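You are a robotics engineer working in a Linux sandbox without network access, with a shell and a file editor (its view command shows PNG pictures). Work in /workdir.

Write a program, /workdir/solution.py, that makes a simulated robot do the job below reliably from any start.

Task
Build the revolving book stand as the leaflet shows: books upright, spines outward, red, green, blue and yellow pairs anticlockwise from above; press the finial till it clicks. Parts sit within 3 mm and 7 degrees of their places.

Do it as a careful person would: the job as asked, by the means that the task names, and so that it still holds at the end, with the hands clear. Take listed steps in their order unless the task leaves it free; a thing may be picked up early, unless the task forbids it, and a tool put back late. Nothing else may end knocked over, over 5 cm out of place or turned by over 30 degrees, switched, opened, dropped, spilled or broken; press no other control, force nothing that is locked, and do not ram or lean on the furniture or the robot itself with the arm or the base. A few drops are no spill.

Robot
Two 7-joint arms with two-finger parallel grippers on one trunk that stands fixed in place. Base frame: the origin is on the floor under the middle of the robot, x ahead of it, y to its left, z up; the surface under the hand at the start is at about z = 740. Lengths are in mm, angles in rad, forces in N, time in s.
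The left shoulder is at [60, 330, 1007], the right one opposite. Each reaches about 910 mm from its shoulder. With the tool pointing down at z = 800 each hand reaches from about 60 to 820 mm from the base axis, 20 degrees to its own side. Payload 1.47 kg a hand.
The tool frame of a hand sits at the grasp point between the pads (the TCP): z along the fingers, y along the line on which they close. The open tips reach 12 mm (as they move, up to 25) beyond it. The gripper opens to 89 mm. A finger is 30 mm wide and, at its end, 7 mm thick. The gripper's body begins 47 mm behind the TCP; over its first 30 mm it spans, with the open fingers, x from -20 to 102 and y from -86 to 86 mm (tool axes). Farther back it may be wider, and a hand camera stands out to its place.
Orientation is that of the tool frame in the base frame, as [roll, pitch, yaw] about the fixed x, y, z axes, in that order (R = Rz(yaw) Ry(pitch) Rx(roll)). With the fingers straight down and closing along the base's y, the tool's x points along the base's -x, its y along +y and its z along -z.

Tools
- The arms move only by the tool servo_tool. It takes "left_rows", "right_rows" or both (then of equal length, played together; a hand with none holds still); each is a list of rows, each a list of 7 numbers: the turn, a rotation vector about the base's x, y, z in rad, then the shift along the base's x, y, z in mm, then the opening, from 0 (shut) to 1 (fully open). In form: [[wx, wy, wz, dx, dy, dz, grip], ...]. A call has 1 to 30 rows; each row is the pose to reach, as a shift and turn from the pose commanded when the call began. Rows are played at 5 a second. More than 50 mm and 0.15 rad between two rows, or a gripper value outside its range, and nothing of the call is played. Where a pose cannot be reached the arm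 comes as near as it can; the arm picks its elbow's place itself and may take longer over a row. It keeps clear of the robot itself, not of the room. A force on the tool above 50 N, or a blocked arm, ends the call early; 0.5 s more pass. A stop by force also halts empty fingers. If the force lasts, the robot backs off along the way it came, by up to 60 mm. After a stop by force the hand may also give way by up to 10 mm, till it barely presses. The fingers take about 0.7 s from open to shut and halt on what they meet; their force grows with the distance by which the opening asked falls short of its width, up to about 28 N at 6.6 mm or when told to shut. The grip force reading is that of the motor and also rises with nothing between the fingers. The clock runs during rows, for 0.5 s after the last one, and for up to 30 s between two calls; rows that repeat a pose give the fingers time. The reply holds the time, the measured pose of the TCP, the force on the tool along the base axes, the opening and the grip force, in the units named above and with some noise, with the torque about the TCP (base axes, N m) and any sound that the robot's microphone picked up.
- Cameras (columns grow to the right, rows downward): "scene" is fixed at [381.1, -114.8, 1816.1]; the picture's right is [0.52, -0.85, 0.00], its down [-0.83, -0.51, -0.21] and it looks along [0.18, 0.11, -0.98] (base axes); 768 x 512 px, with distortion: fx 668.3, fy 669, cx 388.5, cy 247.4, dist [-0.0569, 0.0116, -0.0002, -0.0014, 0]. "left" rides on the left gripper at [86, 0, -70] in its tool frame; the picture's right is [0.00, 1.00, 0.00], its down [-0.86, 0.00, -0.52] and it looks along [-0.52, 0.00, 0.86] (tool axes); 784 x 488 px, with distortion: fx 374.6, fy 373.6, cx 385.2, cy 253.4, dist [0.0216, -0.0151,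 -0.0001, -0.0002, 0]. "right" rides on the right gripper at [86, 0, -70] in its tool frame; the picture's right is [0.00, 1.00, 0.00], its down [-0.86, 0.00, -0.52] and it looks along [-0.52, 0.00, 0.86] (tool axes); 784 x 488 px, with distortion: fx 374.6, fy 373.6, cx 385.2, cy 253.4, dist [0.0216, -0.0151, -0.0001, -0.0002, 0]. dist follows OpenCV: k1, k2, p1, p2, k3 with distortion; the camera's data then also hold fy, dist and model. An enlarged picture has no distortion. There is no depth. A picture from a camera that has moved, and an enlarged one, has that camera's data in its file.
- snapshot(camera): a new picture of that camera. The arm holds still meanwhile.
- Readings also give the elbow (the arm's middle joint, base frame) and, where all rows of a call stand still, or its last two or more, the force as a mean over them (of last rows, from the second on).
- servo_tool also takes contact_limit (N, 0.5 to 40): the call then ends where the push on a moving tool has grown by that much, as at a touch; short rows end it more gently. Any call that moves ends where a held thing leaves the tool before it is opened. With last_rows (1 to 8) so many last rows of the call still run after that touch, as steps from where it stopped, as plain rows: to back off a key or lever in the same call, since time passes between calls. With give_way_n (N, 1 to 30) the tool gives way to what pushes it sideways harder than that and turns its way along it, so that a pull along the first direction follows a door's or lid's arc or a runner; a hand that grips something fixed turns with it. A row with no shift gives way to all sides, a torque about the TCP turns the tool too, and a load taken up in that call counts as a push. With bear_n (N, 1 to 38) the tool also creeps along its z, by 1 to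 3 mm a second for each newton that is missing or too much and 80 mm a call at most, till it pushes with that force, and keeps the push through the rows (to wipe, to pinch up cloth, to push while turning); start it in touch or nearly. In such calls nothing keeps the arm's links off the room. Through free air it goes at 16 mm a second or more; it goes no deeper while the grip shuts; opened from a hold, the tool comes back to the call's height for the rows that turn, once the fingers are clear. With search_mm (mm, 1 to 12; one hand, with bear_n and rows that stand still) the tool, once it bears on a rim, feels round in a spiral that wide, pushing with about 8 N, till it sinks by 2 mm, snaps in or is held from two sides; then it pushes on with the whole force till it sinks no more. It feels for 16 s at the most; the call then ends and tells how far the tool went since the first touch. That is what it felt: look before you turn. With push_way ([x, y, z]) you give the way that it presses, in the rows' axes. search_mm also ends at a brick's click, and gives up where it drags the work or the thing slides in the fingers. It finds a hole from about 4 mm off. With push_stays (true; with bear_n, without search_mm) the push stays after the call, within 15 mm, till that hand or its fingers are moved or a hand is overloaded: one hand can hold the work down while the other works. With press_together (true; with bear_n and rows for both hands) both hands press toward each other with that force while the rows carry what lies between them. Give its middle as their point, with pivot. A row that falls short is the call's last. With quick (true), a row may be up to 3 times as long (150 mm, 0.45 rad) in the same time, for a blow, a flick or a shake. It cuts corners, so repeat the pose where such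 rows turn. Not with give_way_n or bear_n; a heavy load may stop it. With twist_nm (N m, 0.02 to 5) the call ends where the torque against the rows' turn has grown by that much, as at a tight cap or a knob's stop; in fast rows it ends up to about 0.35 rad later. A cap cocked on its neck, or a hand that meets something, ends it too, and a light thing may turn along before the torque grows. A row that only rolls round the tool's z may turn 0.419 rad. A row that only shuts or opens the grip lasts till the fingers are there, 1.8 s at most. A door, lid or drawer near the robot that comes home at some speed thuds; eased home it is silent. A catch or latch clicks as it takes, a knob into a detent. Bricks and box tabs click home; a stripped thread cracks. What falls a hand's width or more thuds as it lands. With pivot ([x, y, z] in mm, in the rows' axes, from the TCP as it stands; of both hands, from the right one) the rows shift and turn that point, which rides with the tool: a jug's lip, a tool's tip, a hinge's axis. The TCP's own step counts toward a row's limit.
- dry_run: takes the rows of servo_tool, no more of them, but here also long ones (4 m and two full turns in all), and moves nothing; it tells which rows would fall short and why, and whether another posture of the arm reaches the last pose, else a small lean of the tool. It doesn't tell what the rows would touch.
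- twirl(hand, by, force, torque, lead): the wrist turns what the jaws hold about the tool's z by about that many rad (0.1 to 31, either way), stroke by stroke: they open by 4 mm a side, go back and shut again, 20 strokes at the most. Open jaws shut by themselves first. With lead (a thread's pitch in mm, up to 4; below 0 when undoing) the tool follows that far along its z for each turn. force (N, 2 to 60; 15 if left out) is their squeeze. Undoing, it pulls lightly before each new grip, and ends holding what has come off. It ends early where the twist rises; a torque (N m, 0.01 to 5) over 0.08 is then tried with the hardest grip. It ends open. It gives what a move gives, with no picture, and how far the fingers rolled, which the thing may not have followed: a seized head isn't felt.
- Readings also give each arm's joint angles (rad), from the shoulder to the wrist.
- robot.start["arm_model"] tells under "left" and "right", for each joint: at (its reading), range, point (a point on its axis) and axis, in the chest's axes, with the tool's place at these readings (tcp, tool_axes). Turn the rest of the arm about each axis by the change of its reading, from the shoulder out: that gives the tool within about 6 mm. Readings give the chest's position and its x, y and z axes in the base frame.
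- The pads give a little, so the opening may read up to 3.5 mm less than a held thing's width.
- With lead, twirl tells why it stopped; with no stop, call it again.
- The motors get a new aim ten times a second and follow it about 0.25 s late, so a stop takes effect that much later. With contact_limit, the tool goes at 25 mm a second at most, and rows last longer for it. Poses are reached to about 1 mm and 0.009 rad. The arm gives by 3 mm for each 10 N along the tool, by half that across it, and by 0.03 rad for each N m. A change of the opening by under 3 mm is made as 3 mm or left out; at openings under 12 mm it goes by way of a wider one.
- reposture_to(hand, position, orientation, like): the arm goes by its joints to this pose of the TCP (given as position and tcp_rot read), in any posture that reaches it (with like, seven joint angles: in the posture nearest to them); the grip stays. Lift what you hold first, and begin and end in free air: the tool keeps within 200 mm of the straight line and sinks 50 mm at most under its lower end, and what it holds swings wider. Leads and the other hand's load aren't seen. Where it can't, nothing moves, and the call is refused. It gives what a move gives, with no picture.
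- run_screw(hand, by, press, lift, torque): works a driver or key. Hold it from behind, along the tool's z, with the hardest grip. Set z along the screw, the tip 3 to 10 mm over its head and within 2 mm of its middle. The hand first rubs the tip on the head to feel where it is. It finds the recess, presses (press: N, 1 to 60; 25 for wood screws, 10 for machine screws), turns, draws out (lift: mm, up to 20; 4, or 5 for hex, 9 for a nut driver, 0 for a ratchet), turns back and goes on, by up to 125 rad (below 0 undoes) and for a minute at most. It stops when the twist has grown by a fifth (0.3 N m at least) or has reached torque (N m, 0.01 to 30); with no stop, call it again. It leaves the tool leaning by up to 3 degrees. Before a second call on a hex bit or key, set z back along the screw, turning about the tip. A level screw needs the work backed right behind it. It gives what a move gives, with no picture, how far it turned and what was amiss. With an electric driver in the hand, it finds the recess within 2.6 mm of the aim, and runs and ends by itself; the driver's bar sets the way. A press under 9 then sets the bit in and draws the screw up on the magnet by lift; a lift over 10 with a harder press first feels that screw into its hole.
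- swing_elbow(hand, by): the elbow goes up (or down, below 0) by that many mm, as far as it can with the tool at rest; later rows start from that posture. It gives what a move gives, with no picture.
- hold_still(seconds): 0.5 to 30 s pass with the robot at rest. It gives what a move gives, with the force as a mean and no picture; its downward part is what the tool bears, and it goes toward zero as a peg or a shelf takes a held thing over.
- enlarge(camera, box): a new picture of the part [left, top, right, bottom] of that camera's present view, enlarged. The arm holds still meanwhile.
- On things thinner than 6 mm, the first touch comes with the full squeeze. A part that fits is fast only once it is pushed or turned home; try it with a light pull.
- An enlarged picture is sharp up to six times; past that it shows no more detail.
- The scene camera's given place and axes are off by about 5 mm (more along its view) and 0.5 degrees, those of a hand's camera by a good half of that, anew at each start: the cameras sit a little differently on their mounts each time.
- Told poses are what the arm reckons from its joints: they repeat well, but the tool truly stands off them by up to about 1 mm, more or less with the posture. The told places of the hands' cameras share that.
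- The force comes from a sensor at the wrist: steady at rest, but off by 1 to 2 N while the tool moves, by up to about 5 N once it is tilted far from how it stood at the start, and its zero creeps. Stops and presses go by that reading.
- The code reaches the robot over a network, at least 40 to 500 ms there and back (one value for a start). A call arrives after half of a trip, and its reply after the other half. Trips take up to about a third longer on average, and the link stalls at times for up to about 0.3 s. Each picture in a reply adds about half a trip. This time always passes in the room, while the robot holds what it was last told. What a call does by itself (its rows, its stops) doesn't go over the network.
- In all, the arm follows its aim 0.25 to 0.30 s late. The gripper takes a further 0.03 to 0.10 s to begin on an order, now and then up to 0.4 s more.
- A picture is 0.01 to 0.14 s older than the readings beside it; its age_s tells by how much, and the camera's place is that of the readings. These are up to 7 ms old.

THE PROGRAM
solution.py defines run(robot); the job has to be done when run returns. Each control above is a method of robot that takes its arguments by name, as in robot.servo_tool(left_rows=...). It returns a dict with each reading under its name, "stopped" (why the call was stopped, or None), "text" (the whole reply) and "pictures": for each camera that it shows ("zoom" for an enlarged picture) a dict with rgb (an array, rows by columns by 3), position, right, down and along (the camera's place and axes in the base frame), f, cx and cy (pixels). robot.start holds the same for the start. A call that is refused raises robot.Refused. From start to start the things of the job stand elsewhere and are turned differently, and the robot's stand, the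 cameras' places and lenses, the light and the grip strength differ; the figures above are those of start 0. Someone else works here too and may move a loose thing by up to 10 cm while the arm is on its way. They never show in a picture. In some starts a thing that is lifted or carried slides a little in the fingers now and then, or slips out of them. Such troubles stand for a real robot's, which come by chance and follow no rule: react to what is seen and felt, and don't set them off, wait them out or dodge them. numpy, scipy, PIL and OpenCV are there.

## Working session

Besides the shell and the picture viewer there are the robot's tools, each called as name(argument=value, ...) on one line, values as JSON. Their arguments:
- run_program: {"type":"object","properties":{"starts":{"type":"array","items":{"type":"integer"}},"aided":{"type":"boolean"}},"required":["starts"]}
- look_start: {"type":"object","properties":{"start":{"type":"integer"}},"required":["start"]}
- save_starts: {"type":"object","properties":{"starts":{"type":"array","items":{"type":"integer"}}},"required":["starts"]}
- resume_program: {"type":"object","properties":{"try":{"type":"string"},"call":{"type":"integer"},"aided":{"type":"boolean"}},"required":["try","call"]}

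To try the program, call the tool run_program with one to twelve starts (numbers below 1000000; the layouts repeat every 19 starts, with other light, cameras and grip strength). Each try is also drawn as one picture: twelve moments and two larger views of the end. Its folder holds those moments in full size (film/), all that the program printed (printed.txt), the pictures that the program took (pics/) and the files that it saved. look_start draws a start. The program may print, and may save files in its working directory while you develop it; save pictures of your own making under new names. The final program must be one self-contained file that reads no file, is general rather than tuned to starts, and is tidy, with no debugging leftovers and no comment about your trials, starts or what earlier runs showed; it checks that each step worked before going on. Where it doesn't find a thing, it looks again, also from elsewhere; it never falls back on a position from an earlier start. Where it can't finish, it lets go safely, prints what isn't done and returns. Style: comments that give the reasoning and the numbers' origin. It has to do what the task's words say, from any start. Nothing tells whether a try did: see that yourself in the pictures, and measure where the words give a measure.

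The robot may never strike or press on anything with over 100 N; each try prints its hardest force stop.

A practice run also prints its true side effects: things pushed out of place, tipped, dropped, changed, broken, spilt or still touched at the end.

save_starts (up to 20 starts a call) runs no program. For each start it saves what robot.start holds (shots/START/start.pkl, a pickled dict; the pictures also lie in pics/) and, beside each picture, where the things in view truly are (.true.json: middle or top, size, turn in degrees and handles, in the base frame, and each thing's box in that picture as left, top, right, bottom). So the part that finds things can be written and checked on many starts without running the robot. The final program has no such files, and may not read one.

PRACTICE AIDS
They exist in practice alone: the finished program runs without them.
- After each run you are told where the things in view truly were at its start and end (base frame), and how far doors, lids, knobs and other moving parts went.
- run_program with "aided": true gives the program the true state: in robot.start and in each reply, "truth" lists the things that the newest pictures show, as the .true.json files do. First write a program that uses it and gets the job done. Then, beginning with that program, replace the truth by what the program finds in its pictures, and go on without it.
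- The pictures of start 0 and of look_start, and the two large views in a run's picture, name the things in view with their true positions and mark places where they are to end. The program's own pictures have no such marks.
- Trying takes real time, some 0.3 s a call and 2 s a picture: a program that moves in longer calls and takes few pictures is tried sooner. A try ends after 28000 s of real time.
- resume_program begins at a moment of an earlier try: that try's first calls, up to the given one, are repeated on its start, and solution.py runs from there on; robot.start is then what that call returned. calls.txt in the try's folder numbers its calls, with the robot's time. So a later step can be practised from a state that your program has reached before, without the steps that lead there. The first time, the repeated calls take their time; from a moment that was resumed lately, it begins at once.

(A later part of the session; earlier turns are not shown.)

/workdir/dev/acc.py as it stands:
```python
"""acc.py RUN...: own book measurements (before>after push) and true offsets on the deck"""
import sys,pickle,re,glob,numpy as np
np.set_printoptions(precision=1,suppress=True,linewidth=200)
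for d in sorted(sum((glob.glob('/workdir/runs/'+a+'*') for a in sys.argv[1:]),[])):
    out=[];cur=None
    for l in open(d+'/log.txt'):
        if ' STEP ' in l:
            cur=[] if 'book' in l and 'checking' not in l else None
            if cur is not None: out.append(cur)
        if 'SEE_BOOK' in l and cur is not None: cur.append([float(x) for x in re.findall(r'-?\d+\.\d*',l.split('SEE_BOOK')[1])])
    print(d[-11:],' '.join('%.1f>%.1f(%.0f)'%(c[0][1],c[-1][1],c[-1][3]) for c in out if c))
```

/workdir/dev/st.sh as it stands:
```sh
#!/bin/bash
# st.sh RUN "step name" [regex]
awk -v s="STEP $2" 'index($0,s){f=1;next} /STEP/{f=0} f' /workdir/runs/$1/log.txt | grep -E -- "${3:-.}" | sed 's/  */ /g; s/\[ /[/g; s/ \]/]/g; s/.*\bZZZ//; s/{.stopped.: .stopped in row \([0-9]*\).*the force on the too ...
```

run_program(starts=[111,112,113,114,115,116,117,118,119,120,121,122])

```text
start 111: the program ran to its end; ended at 1339 s after 869 calls; force stops 0; side effects: none; picture: runs/031_start111/film.png
truly, at the start (base frame, mm): weighted foot middle [476.0, -55.0, 818.0], turned -173.0 degrees; bearing ring middle [598.0, 49.0, 744.0], turned -99.0 degrees; lower deck middle [569.0, 294.0, 795.0], turned -90.0 degrees; top deck middle [403.0, 294.0, 759.0], turned -90.0 degrees; partition middle [357.0, 146.0, 792.0], turned -90.0 degrees; turned post middle [380.0, -191.0, 799.0], turned -90.0 degrees; miniature book middle [555.0, -246.0, 783.0], turned -87.0 degrees; miniature book middle [435.0, -311.0, 783.0], turned 92.0 degrees; partition middle [399.0, 146.0, 792.0], turned -90.0 degrees; turned post middle [380.0, -247.0, 799.0], turned -90.0 degrees; miniature book middle [463.0, -188.0, 783.0], turned -94.0 degrees; miniature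 book middle [491.0, -422.0, 775.0], turned -63.0 degrees; partition middle [441.0, 146.0, 792.0], turned -90.0 degrees; turned post middle [380.0, -303.0, 799.0], turned -90.0 degrees; miniature book middle [543.0, -355.0, 783.0], turned 162.0 degrees; miniature book middle [539.0, -191.0, 783.0], turned -79.0 degrees
truly, at the end (base frame, mm): weighted foot middle [478.0, -41.0, 818.0], turned -171.0 degrees; bearing ring middle [478.0, -41.0, 762.0], turned -102.0 degrees; lower deck middle [478.0, -40.0, 813.0], turned -89.0 degrees; top deck middle [479.0, -41.0, 873.0], turned -89.0 degrees; partition middle [435.0, -28.0, 815.0], turned 1.0 degrees; turned post middle [412.0, 23.0, 821.0], turned 25.0 degrees; miniature book middle [434.0, -81.0, 816.0], turned -89.0 degrees; miniature book middle [434.0, -49.0, 816.0], turned -89.0 degrees; turned post middle [545.0, -104.0, 821.0], turned 82.0 degrees; miniature book middle [487.0, -84.0, 816.0], turned 1.0 degrees; turned post middle [414.0, -107.0, 821.0], turned 158.0 degrees; miniature book middle [523.0, 1.0, 816.0], turned 91.0 degrees; miniature book middle [470.0, 4.0, 816.0], turned -179.0 degrees; finial middle [478.0, -41.0, 900.0], turned 1.0 degrees; polishing cloth middle [604.0, -584.0, 767.0], its own corners [[589.0, -569.0, 741.0], [626.0, -677.0, 748.0], [627.0, -525.0, 792.0], [626.0, -466.0, 741.0]], 19% lying open
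post 4, attempt 1: the post slipped out of the fingers
red book 1, attempt 1: the red book slipped out of the fingers
red book 2, attempt 1: the red book slipped out of the fingers

start 112: the program ran to its end; ended at 1273 s after 918 calls; force stops 0; side effects: none; picture: runs/031_start112/film.png
truly, at the start (base frame, mm): weighted foot middle [490.0, -96.0, 818.0], turned -80.0 degrees; bearing ring middle [579.0, 103.0, 752.0], turned 172.0 degrees; lower deck middle [568.0, 243.0, 795.0], turned -90.0 degrees; top deck middle [402.0, 243.0, 759.0], turned -90.0 degrees; partition middle [355.0, 95.0, 792.0], turned -90.0 degrees; turned post middle [380.0, -241.0, 799.0], turned -90.0 degrees; miniature book middle [555.0, -296.0, 783.0], turned -87.0 degrees; miniature book middle [351.0, -483.0, 775.0], turned 37.0 degrees; partition middle [397.0, 95.0, 792.0], turned -90.0 degrees; turned post middle [380.0, -297.0, 799.0], turned -90.0 degrees; miniature book middle [421.0, -234.0, 783.0], turned 165.0 degrees; miniature book middle [652.0, -335.0, 775.0], turned 27.0 degrees; partition middle [439.0, 95.0, 792.0], turned -90.0 degrees; turned post middle [380.0, -353.0, 799.0], turned -90.0 degrees; miniature book middle [540.0, -482.0, 775.0], turned -34.0 degrees; miniature book middle [555.0, -238.0, 783.0], turned -92.0 degrees
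truly, at the end (base frame, mm): weighted foot middle [490.0, -96.0, 818.0], turned -80.0 degrees; lower deck middle [490.0, -96.0, 813.0], turned -95.0 degrees; top deck middle [490.0, -96.0, 873.0], turned -96.0 degrees; partition middle [448.0, -79.0, 815.0], turned -5.0 degrees; turned post middle [431.0, -25.0, 821.0], turned 39.0 degrees; miniature book middle [442.0, -131.0, 816.0], turned -96.0 degrees; miniature book middle [445.0, -99.0, 816.0], turned -96.0 degrees; partition middle [507.0, -54.0, 815.0], turned 85.0 degrees; turned post middle [419.0, -154.0, 821.0], turned 84.0 degrees; turned post middle [560.0, -38.0, 821.0], turned -74.0 degrees; miniature book middle [487.0, -51.0, 816.0], turned 174.0 degrees; miniature book middle [455.0, -49.0, 816.0], turned 174.0 degrees; finial middle [490.0, -96.0, 900.0], turned 173.0 degrees; polishing cloth middle [604.0, -634.0, 767.0], its own corners [[589.0, -619.0, 741.0], [626.0, -727.0, 748.0], [628.0, -575.0, 792.0], [626.0, -516.0, 741.0]], 19% lying open; book board middle [475.0, -325.0, 749.0], turned -90.0 degrees
blue book 2, attempt 1: the blue book slipped out of the fingers

start 113: the program ran to its end; ended at 1548 s after 918 calls; force stops 0; side effects: none; picture: runs/031_start113/film.png
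truly, at the start (base frame, mm): weighted foot middle [515.0, -93.0, 818.0], turned 106.0 degrees; bearing ring middle [526.0, 115.0, 752.0], turned 73.0 degrees; lower deck middle [568.0, 243.0, 795.0], turned -90.0 degrees; top deck middle [402.0, 243.0, 759.0], turned -90.0 degrees; partition middle [355.0, 95.0, 792.0], turned -90.0 degrees; turned post middle [380.0, -241.0, 799.0], turned -90.0 degrees; miniature book middle [543.0, -308.0, 783.0], turned -11.0 degrees; miniature book middle [558.0, -372.0, 783.0], turned -1.0 degrees; partition middle [397.0, 95.0, 792.0], turned -90.0 degrees; turned post middle [380.0, -297.0, 799.0], turned -90.0 degrees; miniature book middle [463.0, -238.0, 783.0], turned -94.0 degrees; miniature book middle [540.0, -481.0, 775.0], turned -94.0 degrees; partition middle [439.0, 95.0, 792.0], turned -90.0 degrees; turned post middle [380.0, -353.0, 799.0], turned -90.0 degrees; miniature book middle [466.0, -481.0, 775.0], turned 119.0 degrees; miniature book middle [555.0, -238.0, 783.0], turned -92.0 degrees
truly, at the end (base frame, mm): weighted foot middle [412.0, -82.0, 818.0], turned 108.0 degrees; bearing ring middle [412.0, -82.0, 762.0], turned 65.0 degrees; lower deck middle [412.0, -82.0, 813.0], turned -88.0 degrees; top deck middle [412.0, -83.0, 873.0], turned -88.0 degrees; partition middle [368.0, -70.0, 815.0], turned 2.0 degrees; turned post middle [346.0, -19.0, 821.0], turned 159.0 degrees; miniature book middle [368.0, -123.0, 816.0], turned -88.0 degrees; miniature book middle [367.0, -91.0, 816.0], turned -88.0 degrees; partition middle [456.0, -94.0, 815.0], turned 2.0 degrees; turned post middle [349.0, -148.0, 821.0], turned 113.0 degrees; partition middle [424.0, -38.0, 815.0], turned 92.0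 degrees; miniature book middle [457.0, -72.0, 816.0], turned 92.0 degrees; partition middle [400.0, -126.0, 815.0], turned -88.0 degrees; turned post middle [475.0, -15.0, 821.0], turned -65.0 degrees; finial middle [412.0, -82.0, 900.0], turned -23.0 degrees; polishing cloth middle [604.0, -634.0, 767.0], its own corners [[589.0, -619.0, 741.0], [626.0, -727.0, 748.0], [628.0, -575.0, 792.0], [626.0, -516.0, 741.0]], 19% lying open
the lower deck, attempt 1: the finial slipped out of the fingers
the lower deck, attempt 2: the finial slipped out of the fingers
post 2, attempt 1: the post slipped out of the fingers

start 114: the program ran to its end; ended at 1293 s after 832 calls; force stops 0; side effects: none; picture: runs/031_start114/film.png
truly, at the start (base frame, mm): weighted foot middle [565.0, -20.0, 818.0], turned 164.0 degrees; bearing ring middle [703.0, 57.0, 744.0], turned -129.0 degrees; lower deck middle [668.0, 306.0, 795.0], turned -93.0 degrees; top deck middle [502.0, 313.0, 759.0], turned -93.0 degrees; partition middle [448.0, 168.0, 792.0], turned -93.0 degrees; turned post middle [480.0, -191.0, 799.0], turned -90.0 degrees; miniature book middle [655.0, -246.0, 783.0], turned -87.0 degrees; miniature book middle [753.0, -347.0, 775.0], turned -32.0 degrees; partition middle [490.0, 166.0, 792.0], turned -93.0 degrees; turned post middle [480.0, -247.0, 799.0], turned -90.0 degrees; miniature book middle [537.0, -184.0, 783.0], turned 145.0 degrees; miniature book middle [574.0, -415.0, 775.0], turned 85.0 degrees; partition middle [532.0, 164.0, 792.0], turned -93.0 degrees; turned post middle [480.0, -303.0, 799.0], turned -90.0 degrees; miniature book middle [537.0, -303.0, 783.0], turned 77.0 degrees; miniature book middle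 [655.0, -188.0, 783.0], turned -92.0 degrees
truly, at the end (base frame, mm): weighted foot middle [503.0, -22.0, 818.0], turned 170.0 degrees; bearing ring middle [503.0, -23.0, 762.0], turned -137.0 degrees; lower deck middle [503.0, -22.0, 813.0], turned -88.0 degrees; top deck middle [503.0, -22.0, 873.0], turned -88.0 degrees; turned post middle [436.0, 41.0, 821.0], turned 24.0 degrees; miniature book middle [459.0, -63.0, 816.0], turned -88.0 degrees; miniature book middle [457.0, -31.0, 816.0], turned -88.0 degrees; turned post middle [569.0, -85.0, 821.0], turned 2.0 degrees; miniature book middle [512.0, -67.0, 816.0], turned 1.0 degrees; partition middle [458.0, -10.0, 815.0], turned 2.0 degrees; miniature book middle [547.0, -12.0, 816.0], turned 92.0 degrees; partition middle [491.0, -66.0, 815.0], turned -88.0 degrees; turned post middle [440.0, -89.0, 821.0], turned 92.0 degrees; miniature book middle [494.0, 23.0, 816.0], turned -178.0 degrees; finial middle [503.0, -22.0, 900.0], turned 173.0 degrees
the bearing ring, attempt 1: the foot is not where it was

start 115: the program ran to its end; ended at 1278 s after 826 calls; force stops 0; side effects: none; picture: runs/031_start115/film.png
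truly, at the start (base frame, mm): weighted foot middle [374.0, -179.0, 818.0], turned 20.0 degrees; bearing ring middle [479.0, 15.0, 752.0], turned -72.0 degrees; lower deck middle [513.0, 170.0, 795.0], turned -86.0 degrees; top deck middle [348.0, 158.0, 759.0], turned -86.0 degrees; partition middle [311.0, 7.0, 792.0], turned -86.0 degrees; turned post middle [322.0, -337.0, 799.0], turned -89.0 degrees; miniature book middle [498.0, -389.0, 783.0], turned -86.0 degrees; miniature book middle [604.0, -558.0, 775.0], turned -155.0 degrees; partition middle [353.0, 10.0, 792.0], turned -86.0 degrees; turned post middle [323.0, -393.0, 799.0], turned -89.0 degrees; miniature book middle [370.0, -335.0, 783.0], turned 35.0 degrees; miniature book middle [285.0, -589.0, 775.0], turned -111.0 degrees; partition middle [395.0, 13.0, 792.0], turned -86.0 degrees; turned post middle [324.0, -449.0, 799.0], turned -89.0 degrees; miniature book middle [477.0, -491.0, 783.0], turned 45.0 degrees; miniature book middle [497.0, -331.0, 783.0], turned -91.0 degrees
truly, at the end (base frame, mm): weighted foot middle [377.0, -172.0, 818.0], turned 19.0 degrees; lower deck middle [377.0, -172.0, 813.0], turned -88.0 degrees; top deck middle [377.0, -172.0, 873.0], turned -88.0 degrees; partition middle [365.0, -216.0, 815.0], turned -88.0 degrees; turned post middle [313.0, -239.0, 821.0], turned 137.0 degrees; miniature book middle [333.0, -212.0, 816.0], turned -89.0 degrees; miniature book middle [332.0, -181.0, 816.0], turned -89.0 degrees; turned post middle [440.0, -105.0, 821.0], turned -65.0 degrees; miniature book middle [385.0, -216.0, 816.0], turned 2.0 degrees; turned post middle [310.0, -109.0, 821.0], turned 48.0 degrees; miniature book middle [421.0, -162.0,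 816.0], turned 91.0 degrees; miniature book middle [421.0, -131.0, 816.0], turned 92.0 degrees; partition middle [421.0, -184.0, 815.0], turned 2.0 degrees; turned post middle [443.0, -235.0, 821.0], turned 48.0 degrees; finial middle [377.0, -172.0, 900.0], turned 98.0 degrees; book board middle [419.0, -420.0, 749.0], turned -89.0 degrees

start 116: the program ran to its end; ended at 1368 s after 943 calls; force stops 0; side effects: none; picture: runs/031_start116/film.png
truly, at the start (base frame, mm): weighted foot middle [488.0, -44.0, 818.0], turned 7.0 degrees; bearing ring middle [524.0, 178.0, 752.0], turned 60.0 degrees; lower deck middle [518.0, 293.0, 795.0], turned -90.0 degrees; top deck middle [352.0, 293.0, 759.0], turned -90.0 degrees; partition middle [305.0, 145.0, 792.0], turned -90.0 degrees; turned post middle [349.0, -175.0, 799.0], turned -102.0 degrees; miniature book middle [509.0, -265.0, 783.0], turned -99.0 degrees; miniature book middle [377.0, -434.0, 775.0], turned 89.0 degrees; partition middle [347.0, 145.0, 792.0], turned -90.0 degrees; turned post middle [338.0, -230.0, 799.0], turned -102.0 degrees; miniature book middle [431.0, -189.0, 783.0], turned -106.0 degrees; miniature book middle [485.0, -379.0, 783.0], turned -98.0 degrees; partition middle [389.0, 145.0, 792.0], turned -90.0 degrees; turned post middle [326.0, -285.0, 799.0], turned -102.0 degrees; miniature book middle [377.0, -311.0, 783.0], turned -44.0 degrees; miniature book middle [521.0, -209.0, 783.0], turned -104.0 degrees
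truly, at the end (base frame, mm): weighted foot middle [488.0, -44.0, 818.0], turned 7.0 degrees; lower deck middle [488.0, -44.0, 813.0], turned -85.0 degrees; top deck middle [488.0, -45.0, 873.0], turned -85.0 degrees; miniature book middle [444.0, -56.0, 816.0], turned -85.0 degrees; miniature book middle [446.0, -87.0, 816.0], turned -85.0 degrees; partition middle [444.0, -34.0, 815.0], turned 5.0 degrees; turned post middle [429.0, -114.0, 821.0], turned 82.0 degrees; finial middle [488.0, -44.0, 900.0], turned 179.0 degrees; polishing cloth middle [554.0, -585.0, 767.0], its own corners [[538.0, -570.0, 741.0], [576.0, -677.0, 748.0], [577.0, -525.0, 792.0], [576.0, -467.0, 741.0]], 19% lying open; book board middle [425.0, -277.0, 749.0], turned -102.0 degrees
blue book 1, attempt 1: the blue book slipped out of the fingers
blue book 2, attempt 1: the blue book slipped out of the fingers
Not right: partition 1 does not stand upright

start 117: the program ran to its end; ended at 1216 s after 847 calls; force stops 0; side effects: none; picture: runs/031_start117/film.png
truly, at the start (base frame, mm): weighted foot middle [517.0, -57.0, 818.0], turned -95.0 degrees; bearing ring middle [605.0, 69.0, 752.0], turned 31.0 degrees; lower deck middle [621.0, 208.0, 795.0], turned -90.0 degrees; top deck middle [452.0, 243.0, 759.0], turned -90.0 degrees; partition middle [405.0, 95.0, 792.0], turned -90.0 degrees; turned post middle [430.0, -241.0, 799.0], turned -90.0 degrees; miniature book middle [574.0, -300.0, 783.0], turned 53.0 degrees; miniature book middle [484.0, -350.0, 783.0], turned -105.0 degrees; partition middle [447.0, 95.0, 792.0], turned -90.0 degrees; turned post middle [430.0, -297.0, 799.0], turned -90.0 degrees; miniature book middle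 [513.0, -238.0, 783.0], turned -94.0 degrees; miniature book middle [605.0, -412.0, 783.0], turned -86.0 degrees; partition middle [489.0, 95.0, 792.0], turned -90.0 degrees; turned post middle [430.0, -353.0, 799.0], turned -90.0 degrees; miniature book middle [398.0, -480.0, 775.0], turned -14.0 degrees; miniature book middle [605.0, -238.0, 783.0], turned -92.0 degrees
truly, at the end (base frame, mm): lower deck middle [491.0, -69.0, 813.0], turned -87.0 degrees; top deck middle [491.0, -70.0, 873.0], turned -87.0 degrees; partition middle [535.0, -80.0, 815.0], turned 3.0 degrees; turned post middle [423.0, -8.0, 821.0], turned 25.0 degrees; miniature book middle [446.0, -79.0, 816.0], turned -87.0 degrees; miniature book middle [448.0, -111.0, 816.0], turned -87.0 degrees; turned post middle [560.0, -131.0, 821.0], turned -132.0 degrees; miniature book middle [533.0, -113.0, 816.0], turned 3.0 degrees; miniature book middle [501.0, -114.0, 816.0], turned 3.0 degrees; partition middle [446.0, -58.0, 815.0], turned 3.0 degrees; turned post middle [553.0, 0.0, 821.0], turned -42.0 degrees; miniature book middle [535.0, -59.0, 816.0], turned 93.0 degrees; miniature book middle [533.0, -27.0, 816.0], turned 93.0 degrees; partition middle [480.0, -114.0, 815.0], turned -87.0 degrees; turned post middle [430.0, -138.0, 821.0], turned 70.0 degrees; finial middle [491.0, -69.0, 900.0], turned 94.0 degrees
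blue book 2, attempt 1: no blue book is in sight

start 118: the program ran to its end; ended at 1248 s after 862 calls; force stops 0; side effects: none; picture: runs/031_start118/film.png
truly, at the start (base frame, mm): weighted foot middle [490.0, -143.0, 818.0], turned -19.0 degrees; bearing ring middle [468.0, 72.0, 752.0], turned -146.0 degrees; lower deck middle [515.0, 195.0, 795.0], turned -92.0 degrees; top deck middle [349.0, 200.0, 759.0], turned -92.0 degrees; partition middle [298.0, 54.0, 792.0], turned -92.0 degrees; turned post middle [330.0, -291.0, 799.0], turned -90.0 degrees; miniature book middle [505.0, -346.0, 783.0], turned -87.0 degrees; miniature book middle [584.0, -463.0, 775.0], turned 162.0 degrees; partition middle [340.0, 53.0, 792.0], turned -92.0 degrees; turned post middle [330.0, -347.0, 799.0], turned -90.0 degrees; miniature book middle [413.0, -288.0, 783.0], turned -94.0 degrees; miniature book middle [352.0, -539.0, 775.0], turned -153.0 degrees; partition middle [382.0, 51.0, 792.0], turned -92.0 degrees; turned post middle [330.0, -403.0, 799.0], turned -90.0 degrees; miniature book middle [413.0, -462.0, 783.0], turned -88.0 degrees; miniature book middle [505.0, -288.0, 783.0], turned -92.0 degrees
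truly, at the end (base frame, mm): lower deck middle [467.0, -124.0, 813.0], turned -88.0 degrees; top deck middle [468.0, -125.0, 873.0], turned -88.0 degrees; turned post middle [401.0, -61.0, 821.0], turned 25.0 degrees; miniature book middle [423.0, -133.0, 816.0], turned -88.0 degrees; miniature book middle [424.0, -165.0, 816.0], turned -88.0 degrees; partition middle [424.0, -112.0, 815.0], turned 2.0 degrees; turned post middle [404.0, -191.0, 821.0], turned 136.0 degrees; turned post middle [530.0, -57.0, 821.0], turned -66.0 degrees; turned post middle [534.0, -187.0, 821.0], turned 47.0 degrees; finial middle [467.0, -125.0, 900.0], turned 159.0 degrees; book board middle [425.0, -375.0, 749.0], turned -90.0 degrees; polishing cloth middle [554.0, -684.0, 767.0], its own corners [[539.0, -669.0, 741.0], [576.0, -777.0, 748.0], [578.0, -625.0, 792.0], [576.0, -566.0, 741.0]], 19% lying open
the finial, attempt 1: the left arm fell short of its aim

start 119: the program ran to its end; ended at 1443 s after 855 calls; force stops 0; side effects: none; picture: runs/031_start119/film.png
truly, at the start (base frame, mm): weighted foot middle [555.0, -121.0, 818.0], turned -94.0 degrees; bearing ring middle [578.0, 79.0, 752.0], turned -179.0 degrees; lower deck middle [568.0, 193.0, 795.0], turned -90.0 degrees; top deck middle [402.0, 193.0, 759.0], turned -90.0 degrees; partition middle [355.0, 45.0, 792.0], turned -90.0 degrees; turned post middle [380.0, -291.0, 799.0], turned -90.0 degrees; miniature book middle [555.0, -346.0, 783.0], turned -87.0 degrees; miniature book middle [437.0, -528.0, 775.0], turned -6.0 degrees; partition middle [397.0, 45.0, 792.0], turned -90.0 degrees; turned post middle [380.0, -347.0, 799.0], turned -90.0 degrees; miniature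 book middle [438.0, -284.0, 783.0], turned 106.0 degrees; miniature book middle [510.0, -531.0, 775.0], turned -97.0 degrees; partition middle [439.0, 45.0, 792.0], turned -90.0 degrees; turned post middle [380.0, -403.0, 799.0], turned -90.0 degrees; miniature book middle [418.0, -401.0, 783.0], turned 171.0 degrees; miniature book middle [555.0, -288.0, 783.0], turned -92.0 degrees
truly, at the end (base frame, mm): weighted foot middle [448.0, -124.0, 818.0], turned -97.0 degrees; lower deck middle [448.0, -123.0, 813.0], turned -86.0 degrees; top deck middle [449.0, -124.0, 873.0], turned -86.0 degrees; turned post middle [509.0, -54.0, 821.0], turned -64.0 degrees; miniature book middle [404.0, -134.0, 816.0], turned -86.0 degrees; miniature book middle [406.0, -166.0, 816.0], turned -86.0 degrees; turned post middle [379.0, -63.0, 821.0], turned 48.0 degrees; miniature book middle [492.0, -165.0, 816.0], turned 4.0 degrees; miniature book middle [492.0, -112.0, 816.0], turned 93.0 degrees; turned post middle [388.0, -192.0, 821.0], turned 116.0 degrees; miniature book middle [405.0, -81.0, 816.0], turned -177.0 degrees; miniature book middle [437.0, -80.0, 816.0], turned -177.0 degrees; finial middle [448.0, -124.0, 900.0], turned -42.0 degrees; book board middle [475.0, -375.0, 749.0], turned -90.0 degrees; polishing cloth middle [604.0, -684.0, 767.0], its own corners [[589.0, -669.0, 741.0], [626.0, -777.0, 748.0], [628.0, -625.0, 792.0], [626.0, -566.0, 741.0]], 19% lying open
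yellow book 2, attempt 1: no yellow book is in sight

start 120: the program ran to its end; ended at 1316 s after 855 calls; force stops 0; side effects: none; picture: runs/031_start120/film.png
truly, at the start (base frame, mm): weighted foot middle [548.0, 8.0, 818.0], turned 163.0 degrees; bearing ring middle [581.0, 205.0, 752.0], turned -94.0 degrees; lower deck middle [615.0, 351.0, 795.0], turned -94.0 degrees; top deck middle [449.0, 363.0, 759.0], turned -94.0 degrees; partition middle [392.0, 218.0, 792.0], turned -94.0 degrees; turned post middle [430.0, -141.0, 799.0], turned -90.0 degrees; miniature book middle [605.0, -196.0, 783.0], turned -87.0 degrees; miniature book middle [588.0, -246.0, 783.0], turned -65.0 degrees; partition middle [434.0, 216.0, 792.0], turned -94.0 degrees; turned post middle [430.0, -197.0, 799.0], turned -90.0 degrees; miniature book middle [513.0, -138.0, 783.0], turned -94.0 degrees; miniature book middle [390.0, -388.0, 775.0], turned 78.0 degrees; partition middle [476.0, 213.0, 792.0], turned -94.0 degrees; turned post middle [430.0, -253.0, 799.0], turned -90.0 degrees; miniature book middle [590.0, -381.0, 775.0], turned -94.0 degrees; miniature book middle [605.0, -138.0, 783.0], turned -92.0 degrees
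truly, at the end (base frame, mm): weighted foot middle [473.0, 13.0, 818.0], turned 168.0 degrees; bearing ring middle [473.0, 14.0, 762.0], turned -85.0 degrees; lower deck middle [473.0, 14.0, 813.0], turned -88.0 degrees; top deck middle [473.0, 13.0, 873.0], turned -87.0 degrees; partition middle [429.0, 25.0, 815.0], turned 2.0 degrees; turned post middle [540.0, -48.0, 821.0], turned -21.0 degrees; miniature book middle [429.0, -27.0, 816.0], turned -88.0 degrees; miniature book middle [428.0, 4.0, 816.0], turned -88.0 degrees; miniature book middle [482.0, -31.0, 816.0], turned 2.0 degrees; miniature book middle [514.0, -30.0, 816.0], turned 2.0 degrees; turned post middle [405.0, 76.0, 821.0], turned 24.0 degrees; miniature book middle [517.0, 24.0, 816.0], turned 92.0 degrees; turned post middle [410.0, -54.0, 821.0], turned 114.0 degrees; finial middle [473.0, 13.0, 900.0], turned 94.0 degrees
the foot, attempt 1: the foot is not where it was seen

start 121: the program ran to its end; ended at 1395 s after 852 calls; force stops 0; side effects: none; picture: runs/031_start121/film.png
truly, at the start (base frame, mm): weighted foot middle [494.0, -128.0, 818.0], turned -74.0 degrees; bearing ring middle [477.0, 42.0, 752.0], turned -96.0 degrees; lower deck middle [516.0, 187.0, 795.0], turned -96.0 degrees; top deck middle [351.0, 205.0, 759.0], turned -96.0 degrees; partition middle [288.0, 62.0, 792.0], turned -96.0 degrees; turned post middle [330.0, -291.0, 799.0], turned -90.0 degrees; miniature book middle [505.0, -346.0, 783.0], turned -87.0 degrees; miniature book middle [587.0, -417.0, 775.0], turned -2.0 degrees; partition middle [330.0, 58.0, 792.0], turned -96.0 degrees; turned post middle [330.0, -347.0, 799.0], turned -90.0 degrees; miniature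 book middle [413.0, -288.0, 783.0], turned -94.0 degrees; miniature book middle [605.0, -503.0, 775.0], turned 60.0 degrees; partition middle [372.0, 53.0, 792.0], turned -96.0 degrees; turned post middle [330.0, -403.0, 799.0], turned -90.0 degrees; miniature book middle [376.0, -539.0, 775.0], turned 56.0 degrees; miniature book middle [505.0, -288.0, 783.0], turned -92.0 degrees
truly, at the end (base frame, mm): lower deck middle [478.0, -112.0, 813.0], turned -89.0 degrees; top deck middle [478.0, -112.0, 873.0], turned -89.0 degrees; turned post middle [415.0, -178.0, 821.0], turned 91.0 degrees; miniature book middle [434.0, -121.0, 816.0], turned -89.0 degrees; miniature book middle [434.0, -152.0, 816.0], turned -89.0 degrees; partition middle [522.0, -125.0, 815.0], turned 1.0 degrees; turned post middle [412.0, -49.0, 821.0], turned 24.0 degrees; partition middle [435.0, -99.0, 815.0], turned 1.0 degrees; turned post middle [542.0, -46.0, 821.0], turned -66.0 degrees; miniature book middle [522.0, -72.0, 816.0], turned 91.0 degrees; miniature book middle [523.0, -103.0, 816.0], turned 91.0 degrees; turned post middle [544.0, -176.0, 821.0], turned 46.0 degrees; miniature book middle [438.0, -68.0, 816.0], turned -179.0 degrees; miniature book middle [470.0, -67.0, 816.0], turned -179.0 degrees; finial middle [478.0, -112.0, 900.0], turned -168.0 degrees; book board middle [425.0, -375.0, 749.0], turned -90.0 degrees
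the top deck, attempt 1: the top deck is not where it was seen

start 122: the program ran to its end; ended at 1536 s after 1058 calls; force stops 0; side effects: none; picture: runs/031_start122/film.png
truly, at the start (base frame, mm): weighted foot middle [612.0, -104.0, 818.0], turned 174.0 degrees; bearing ring middle [602.0, 68.0, 752.0], turned 19.0 degrees; lower deck middle [618.0, 243.0, 795.0], turned -90.0 degrees; top deck middle [452.0, 243.0, 759.0], turned -90.0 degrees; partition middle [405.0, 95.0, 792.0], turned -90.0 degrees; turned post middle [430.0, -241.0, 799.0], turned -90.0 degrees; miniature book middle [573.0, -315.0, 783.0], turned 23.0 degrees; miniature book middle [521.0, -394.0, 783.0], turned -57.0 degrees; partition middle [447.0, 95.0, 792.0], turned -90.0 degrees; turned post middle [430.0, -297.0, 799.0], turned -90.0 degrees; miniature book middle [513.0, -238.0, 783.0], turned -94.0 degrees; miniature book middle [698.0, -340.0, 775.0], turned 159.0 degrees; partition middle [489.0, 95.0, 792.0], turned -90.0 degrees; turned post middle [430.0, -353.0, 799.0], turned -90.0 degrees; miniature book middle [365.0, -484.0, 775.0], turned -98.0 degrees; miniature book middle [605.0, -238.0, 783.0], turned -92.0 degrees
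truly, at the end (base frame, mm): weighted foot middle [521.0, -71.0, 818.0], turned 172.0 degrees; bearing ring middle [521.0, -71.0, 762.0], turned 15.0 degrees; lower deck middle [520.0, -71.0, 813.0], turned -87.0 degrees; top deck middle [520.0, -71.0, 873.0], turned -87.0 degrees; turned post middle [588.0, -133.0, 821.0], turned -103.0 degrees; miniature book middle [478.0, -112.0, 816.0], turned -88.0 degrees; miniature book middle [476.0, -80.0, 816.0], turned -88.0 degrees; turned post middle [453.0, -9.0, 821.0], turned 25.0 degrees; miniature book middle [563.0, -114.0, 816.0], turned 2.0 degrees; miniature book middle [531.0, -115.0, 816.0], turned 2.0 degrees; partition middle [509.0, -115.0, 815.0], turned -87.0 degrees; partition middle [477.0, -59.0, 815.0], turned 3.0 degrees; turned post middle [459.0, -139.0, 821.0], turned 92.0 degrees; miniature book middle [478.0, -29.0, 816.0], turned -178.0 degrees; finial middle [521.0, -71.0, 900.0], turned 176.0 degrees
post 1, attempt 1: the post slipped out of the fingers
blue book 1, attempt 1: the blue book does not go down onto the deck
yellow book 1, attempt 1: the yellow book stands with its spine inward
yellow book 1, attempt 2: the yellow book slipped out of the fingers
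```

```bash
cd /workdir; export OMP_NUM_THREADS=1 OPENBLAS_NUM_THREADS=1; (cd dev; python3 acc.py 031 2>&1 | tail -15); W=180 dev/st.sh 031_start116 "checking partition 1" | head -60
```

```text
31_start111 0.3>0.5(-0) -0.4>0.6(-1) 0.3>0.1(0) 1.3>0.5(-1) -0.5>0.4(-0) 0.2>0.5(-0) -0.5>-0.3(0) 0.2>-0.6(0)
31_start112 -0.0>-0.3(-0) 0.0>0.2(-1) 1.4>0.5(-0) 0.7>0.9(-1) 0.2>0.1(-1) 0.2>0.2(-1) -0.6>-0.7(-1) -0.5>0.0(-0)
31_start113 0.2>0.0(-0) 0.5>0.4(-0) 0.0>0.2(-0) 0.5>0.1(-0) -0.3>0.0(-0) 0.4>0.3(-0) -0.6>-0.4(0) -0.6>-0.5(0)
31_start114 0.3>0.1(0) 0.2>0.4(-0) 0.6>0.2(-0) 0.4>0.2(-1) 0.2>0.1(0) 0.0>-0.1(-0) 0.2>-0.0(0) -0.4>-0.7(-0)
31_start115 -0.4>-0.4(-0) 0.3>-0.3(-0) -0.6>-0.6(0) 0.6>0.3(0) -0.1>0.0(-0) -0.2>-0.2(-0) 0.0>0.1(-0) 0.2>-0.1(-0)
31_start116 -0.3>-0.1(-0) -0.3>0.3(-0) 0.4>0.3(-0) 0.7>-0.2(-1) 0.6>-0.1(-0) 0.4>0.4(-0) -0.1>-0.2(-0) 0.1>-0.4(-0)
31_start117 -0.2>-0.1(-1) 0.5>0.2(-1) 0.4>0.1(-0) 0.4>0.1(-1) -0.0>-0.1(-0) 0.2>0.1(-0) -0.7>-1.2(-0) -0.5>-0.2(-1)
31_start118 -0.1>-0.3(0) 0.3>0.6(0) 0.1>0.1(0) 0.4>0.0(-0) 0.3>-0.0(0) -0.1>-0.1(-0) -1.1>-1.2(-0) -0.4>0.0(-0)
31_start119 -0.3>-0.4(0) 0.3>-0.1(-0) -0.5>-0.5(-0) 0.5>1.0(-0) 0.4>0.3(-0) 0.1>0.0(-0) 1.1>-0.1(-0) -0.1>0.7(-0)
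31_start120 -0.8>-0.3(-1) -0.7>-0.8(-1) 0.3>0.1(-0) 0.8>0.5(-1) -0.2>0.2(-0) 0.6>-0.2(-0) -0.8>0.5(-0) 0.3>-0.4(-1)
31_start121 -0.9>0.3(-0) 0.4>-0.1(-0) 0.3>0.1(-0) 0.8>0.3(-1) 0.6>-0.0(-0) -0.6>-0.1(-0) -0.0>-0.7(0) 0.8>-0.4(1)
31_start122 -0.3>-0.1(-0) -0.4>-0.2(-1) 0.9>0.6(-0) 1.2>0.6(-0) 0.1>-0.1(-0) -0.1>-0.1(-0) 0.2>0.9(-0) -0.1>0.3(-0)
840 1209 . r ser 20 [-87.1 -450. 97.5] -> [312.8,-502.8,1045.5] F [0.5,0.9,-0.8] o 12.10 j357 [-0.32 -0.2 -0.8] 
841 1210 . r ser 4 [-13.1 -67.5 14.6] -> [300.3,-570.2,1059.6] F [0.5,0.8,-0.6] o 12.10 j357 [-0.39 -0.19 -0.59] 
842 1214 . l ser 17 [232.8 -627. -113.8] -> [532.4,-57.6,945.9] F [-0.4,0.4,-0.2] o 26.00 j357 [0.35 -0.18 0.8] 
843 1214 fit#727 lower deck [221] s=0.88 [488.29 -43.53 765.01] yaw 0.75 lean [0.09 0.14] step [-0.33 0.62 -0.84] [0.03 0.2 0.24]
843 1214 fit#728 partition [221] s=0.49 [532.38 -56.68 771.1] yaw -179.11 lean [-0.3 0.17] step [0.4 0.21 0.12] [0.04 0.39 0.14]
843 1214 fit#729 partition [221] s=0.25 [532.15 -54.68 771.07] yaw -178.67 lean [0.31 -4.24] step [0.17 -1.16 -0.02] [-0.37 -0.16 0.59]
843 1214 fit#730 partition [221] s=0.79 [532.38 -56.81 770.98] yaw -179.48 lean [0.29 3.83] step [-0.1 0.31 -0.01] [-0.33 -0.25 -0.24]
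844 1218 . l ser 14 [-0.1 0.9 -68.4] CL4) -> [532.6,-55.8,876.9] F [-0.3,0.2,0.1] o 26.00 j357 [0.33 -0.2 0.82] 
845 1224 . l ser 1 [0. 0. 0.] -> [533.0,-56.4,879.4] F [-0.8,0.3,3.5] o 13.60 j357 [0.33 -0.2 0.82] 
846 1225 . l ser 1 [0. 0. 0.] -> [531.9,-56.2,877.3] F [0.0,0.5,0.2] o 25.70 j357 [0.33 -0.2 0.82] 
847 1226 . l ser 3 [0. 0. 68.4] -> [532.4,-55.7,946.2] F [-0.7,0.6,-0.6] o 25.70 j357 [0.34 -0.17 0.8] 
848 1227 . l ser 2 [0. -0.1 0.] -> [532.4,-55.8,946.2] F [-0.7,0.7,-0.5] o 25.70 j357 [0.34 -0.17 0.8] 
849 1227 fit#731 lower deck [222] s=0.78 [487.78 -43.44 764.94] yaw 2.71 lean [0.01 0.02] step [-0.57 -0. -0.07] [0.11 -0.09 1.96]
849 1227 fit#732 partition [222] s=0.66 [532.01 -55.18 771.3] yaw -177.30 lean [-0.73 -0.24] step [0.96 0.5 0.35] [-0.23 0.75 -0.02]
849 1227 fit#733 partition [222] s=0.26 [532.24 -54.11 770.89] yaw -176.39 lean [0.72 -4.07] step [-0.3 -0.33 -0.09] [-0.12 -0.52 0.89]
849 1227 fit#734 partition [222] s=0.80 [533.12 -55.24 770.58] yaw -177.36 lean [-0.4 3.82] step [-0.54 0.24 -0.38] [-0.19 0.23 -0.07]
850 1231 . l ser 14 [-0.2 1.3 -68.5] CL4) -> [532.2,-54.4,876.6] F [-0.1,0.6,0.1] o 25.70 j357 [0.32 -0.19 0.84] 
851 1237 . l ser 1 [0. 0. 0.] -> [532.3,-54.8,878.5] F [-1.2,0.3,3.3] o 13.60 j357 [0.31 -0.19 0.84] 
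852 1238 . l ser 1 [0. 0. 0.] -> [532.2,-54.8,877.5] F [-0.4,0.6,-0.1] o 26.00 j357 [0.31 -0.19 0.84] 
853 1239 . l ser 3 [0. 0. 68.4] -> [532.3,-54.8,945.7] F [-0.4,0.4,0.0] o 26.00 j357 [0.32 -0.17 0.83] 
854 1240 . l ser 2 [0.1 0. 0.1] -> [532.3,-54.8,945.6] F [-0.3,0.5,0.0] o 26.00 j357 [0.32 -0.17 0.83] 
855 1240 fit#735 lower deck [223] s=0.78 [487.55 -43.27 764.78] yaw 4.01 lean [-0.05 0.02] step [-0.27 0.19 -0.16] [-0.01 -0.06 1.3]
855 1240 fit#736 partition [223] s=0.58 [532.42 -53.83 770.82] yaw -175.87 lean [-0.1 -0.22] step [0.03 0.37 -0.] [-0.24 0.07 0.12]
855 1240 fit#737 partition [223] s=0.26 [532.16 -52.71 770.77] yaw -175.37 lean [0.97 -4.1] step [-0.41 -0.5 -0.12] [-0.18 -0.72 0.61]
855 1240 fit#738 partition [223] s=0.80 [533.14 -53.91 770.47] yaw -176.01 lean [-0.51 3.83] step [-0.59 0.11 -0.36] [-0.18 0.19 -0.02]
856 1244 . l ser 14 [-0.1 1.2 -68.5] CL4) -> [532.3,-53.8,876.8] F [-0.2,0.5,-0.4] o 25.70 j357 [0.3 -0.19 0.87] 
857 1250 . l ser 1 [0. 0. 0.] -> [532.8,-53.9,879.4] F [-0.2,0.0,2.9] o 13.30 j357 [0.3 -0.19 0.87] 
858 1251 . l ser 1 [0. 0. 0.] -> [532.6,-53.8,877.0] F [-0.2,0.5,-0.1] o 25.70 j357 [0.3 -0.18 0.87] 
```

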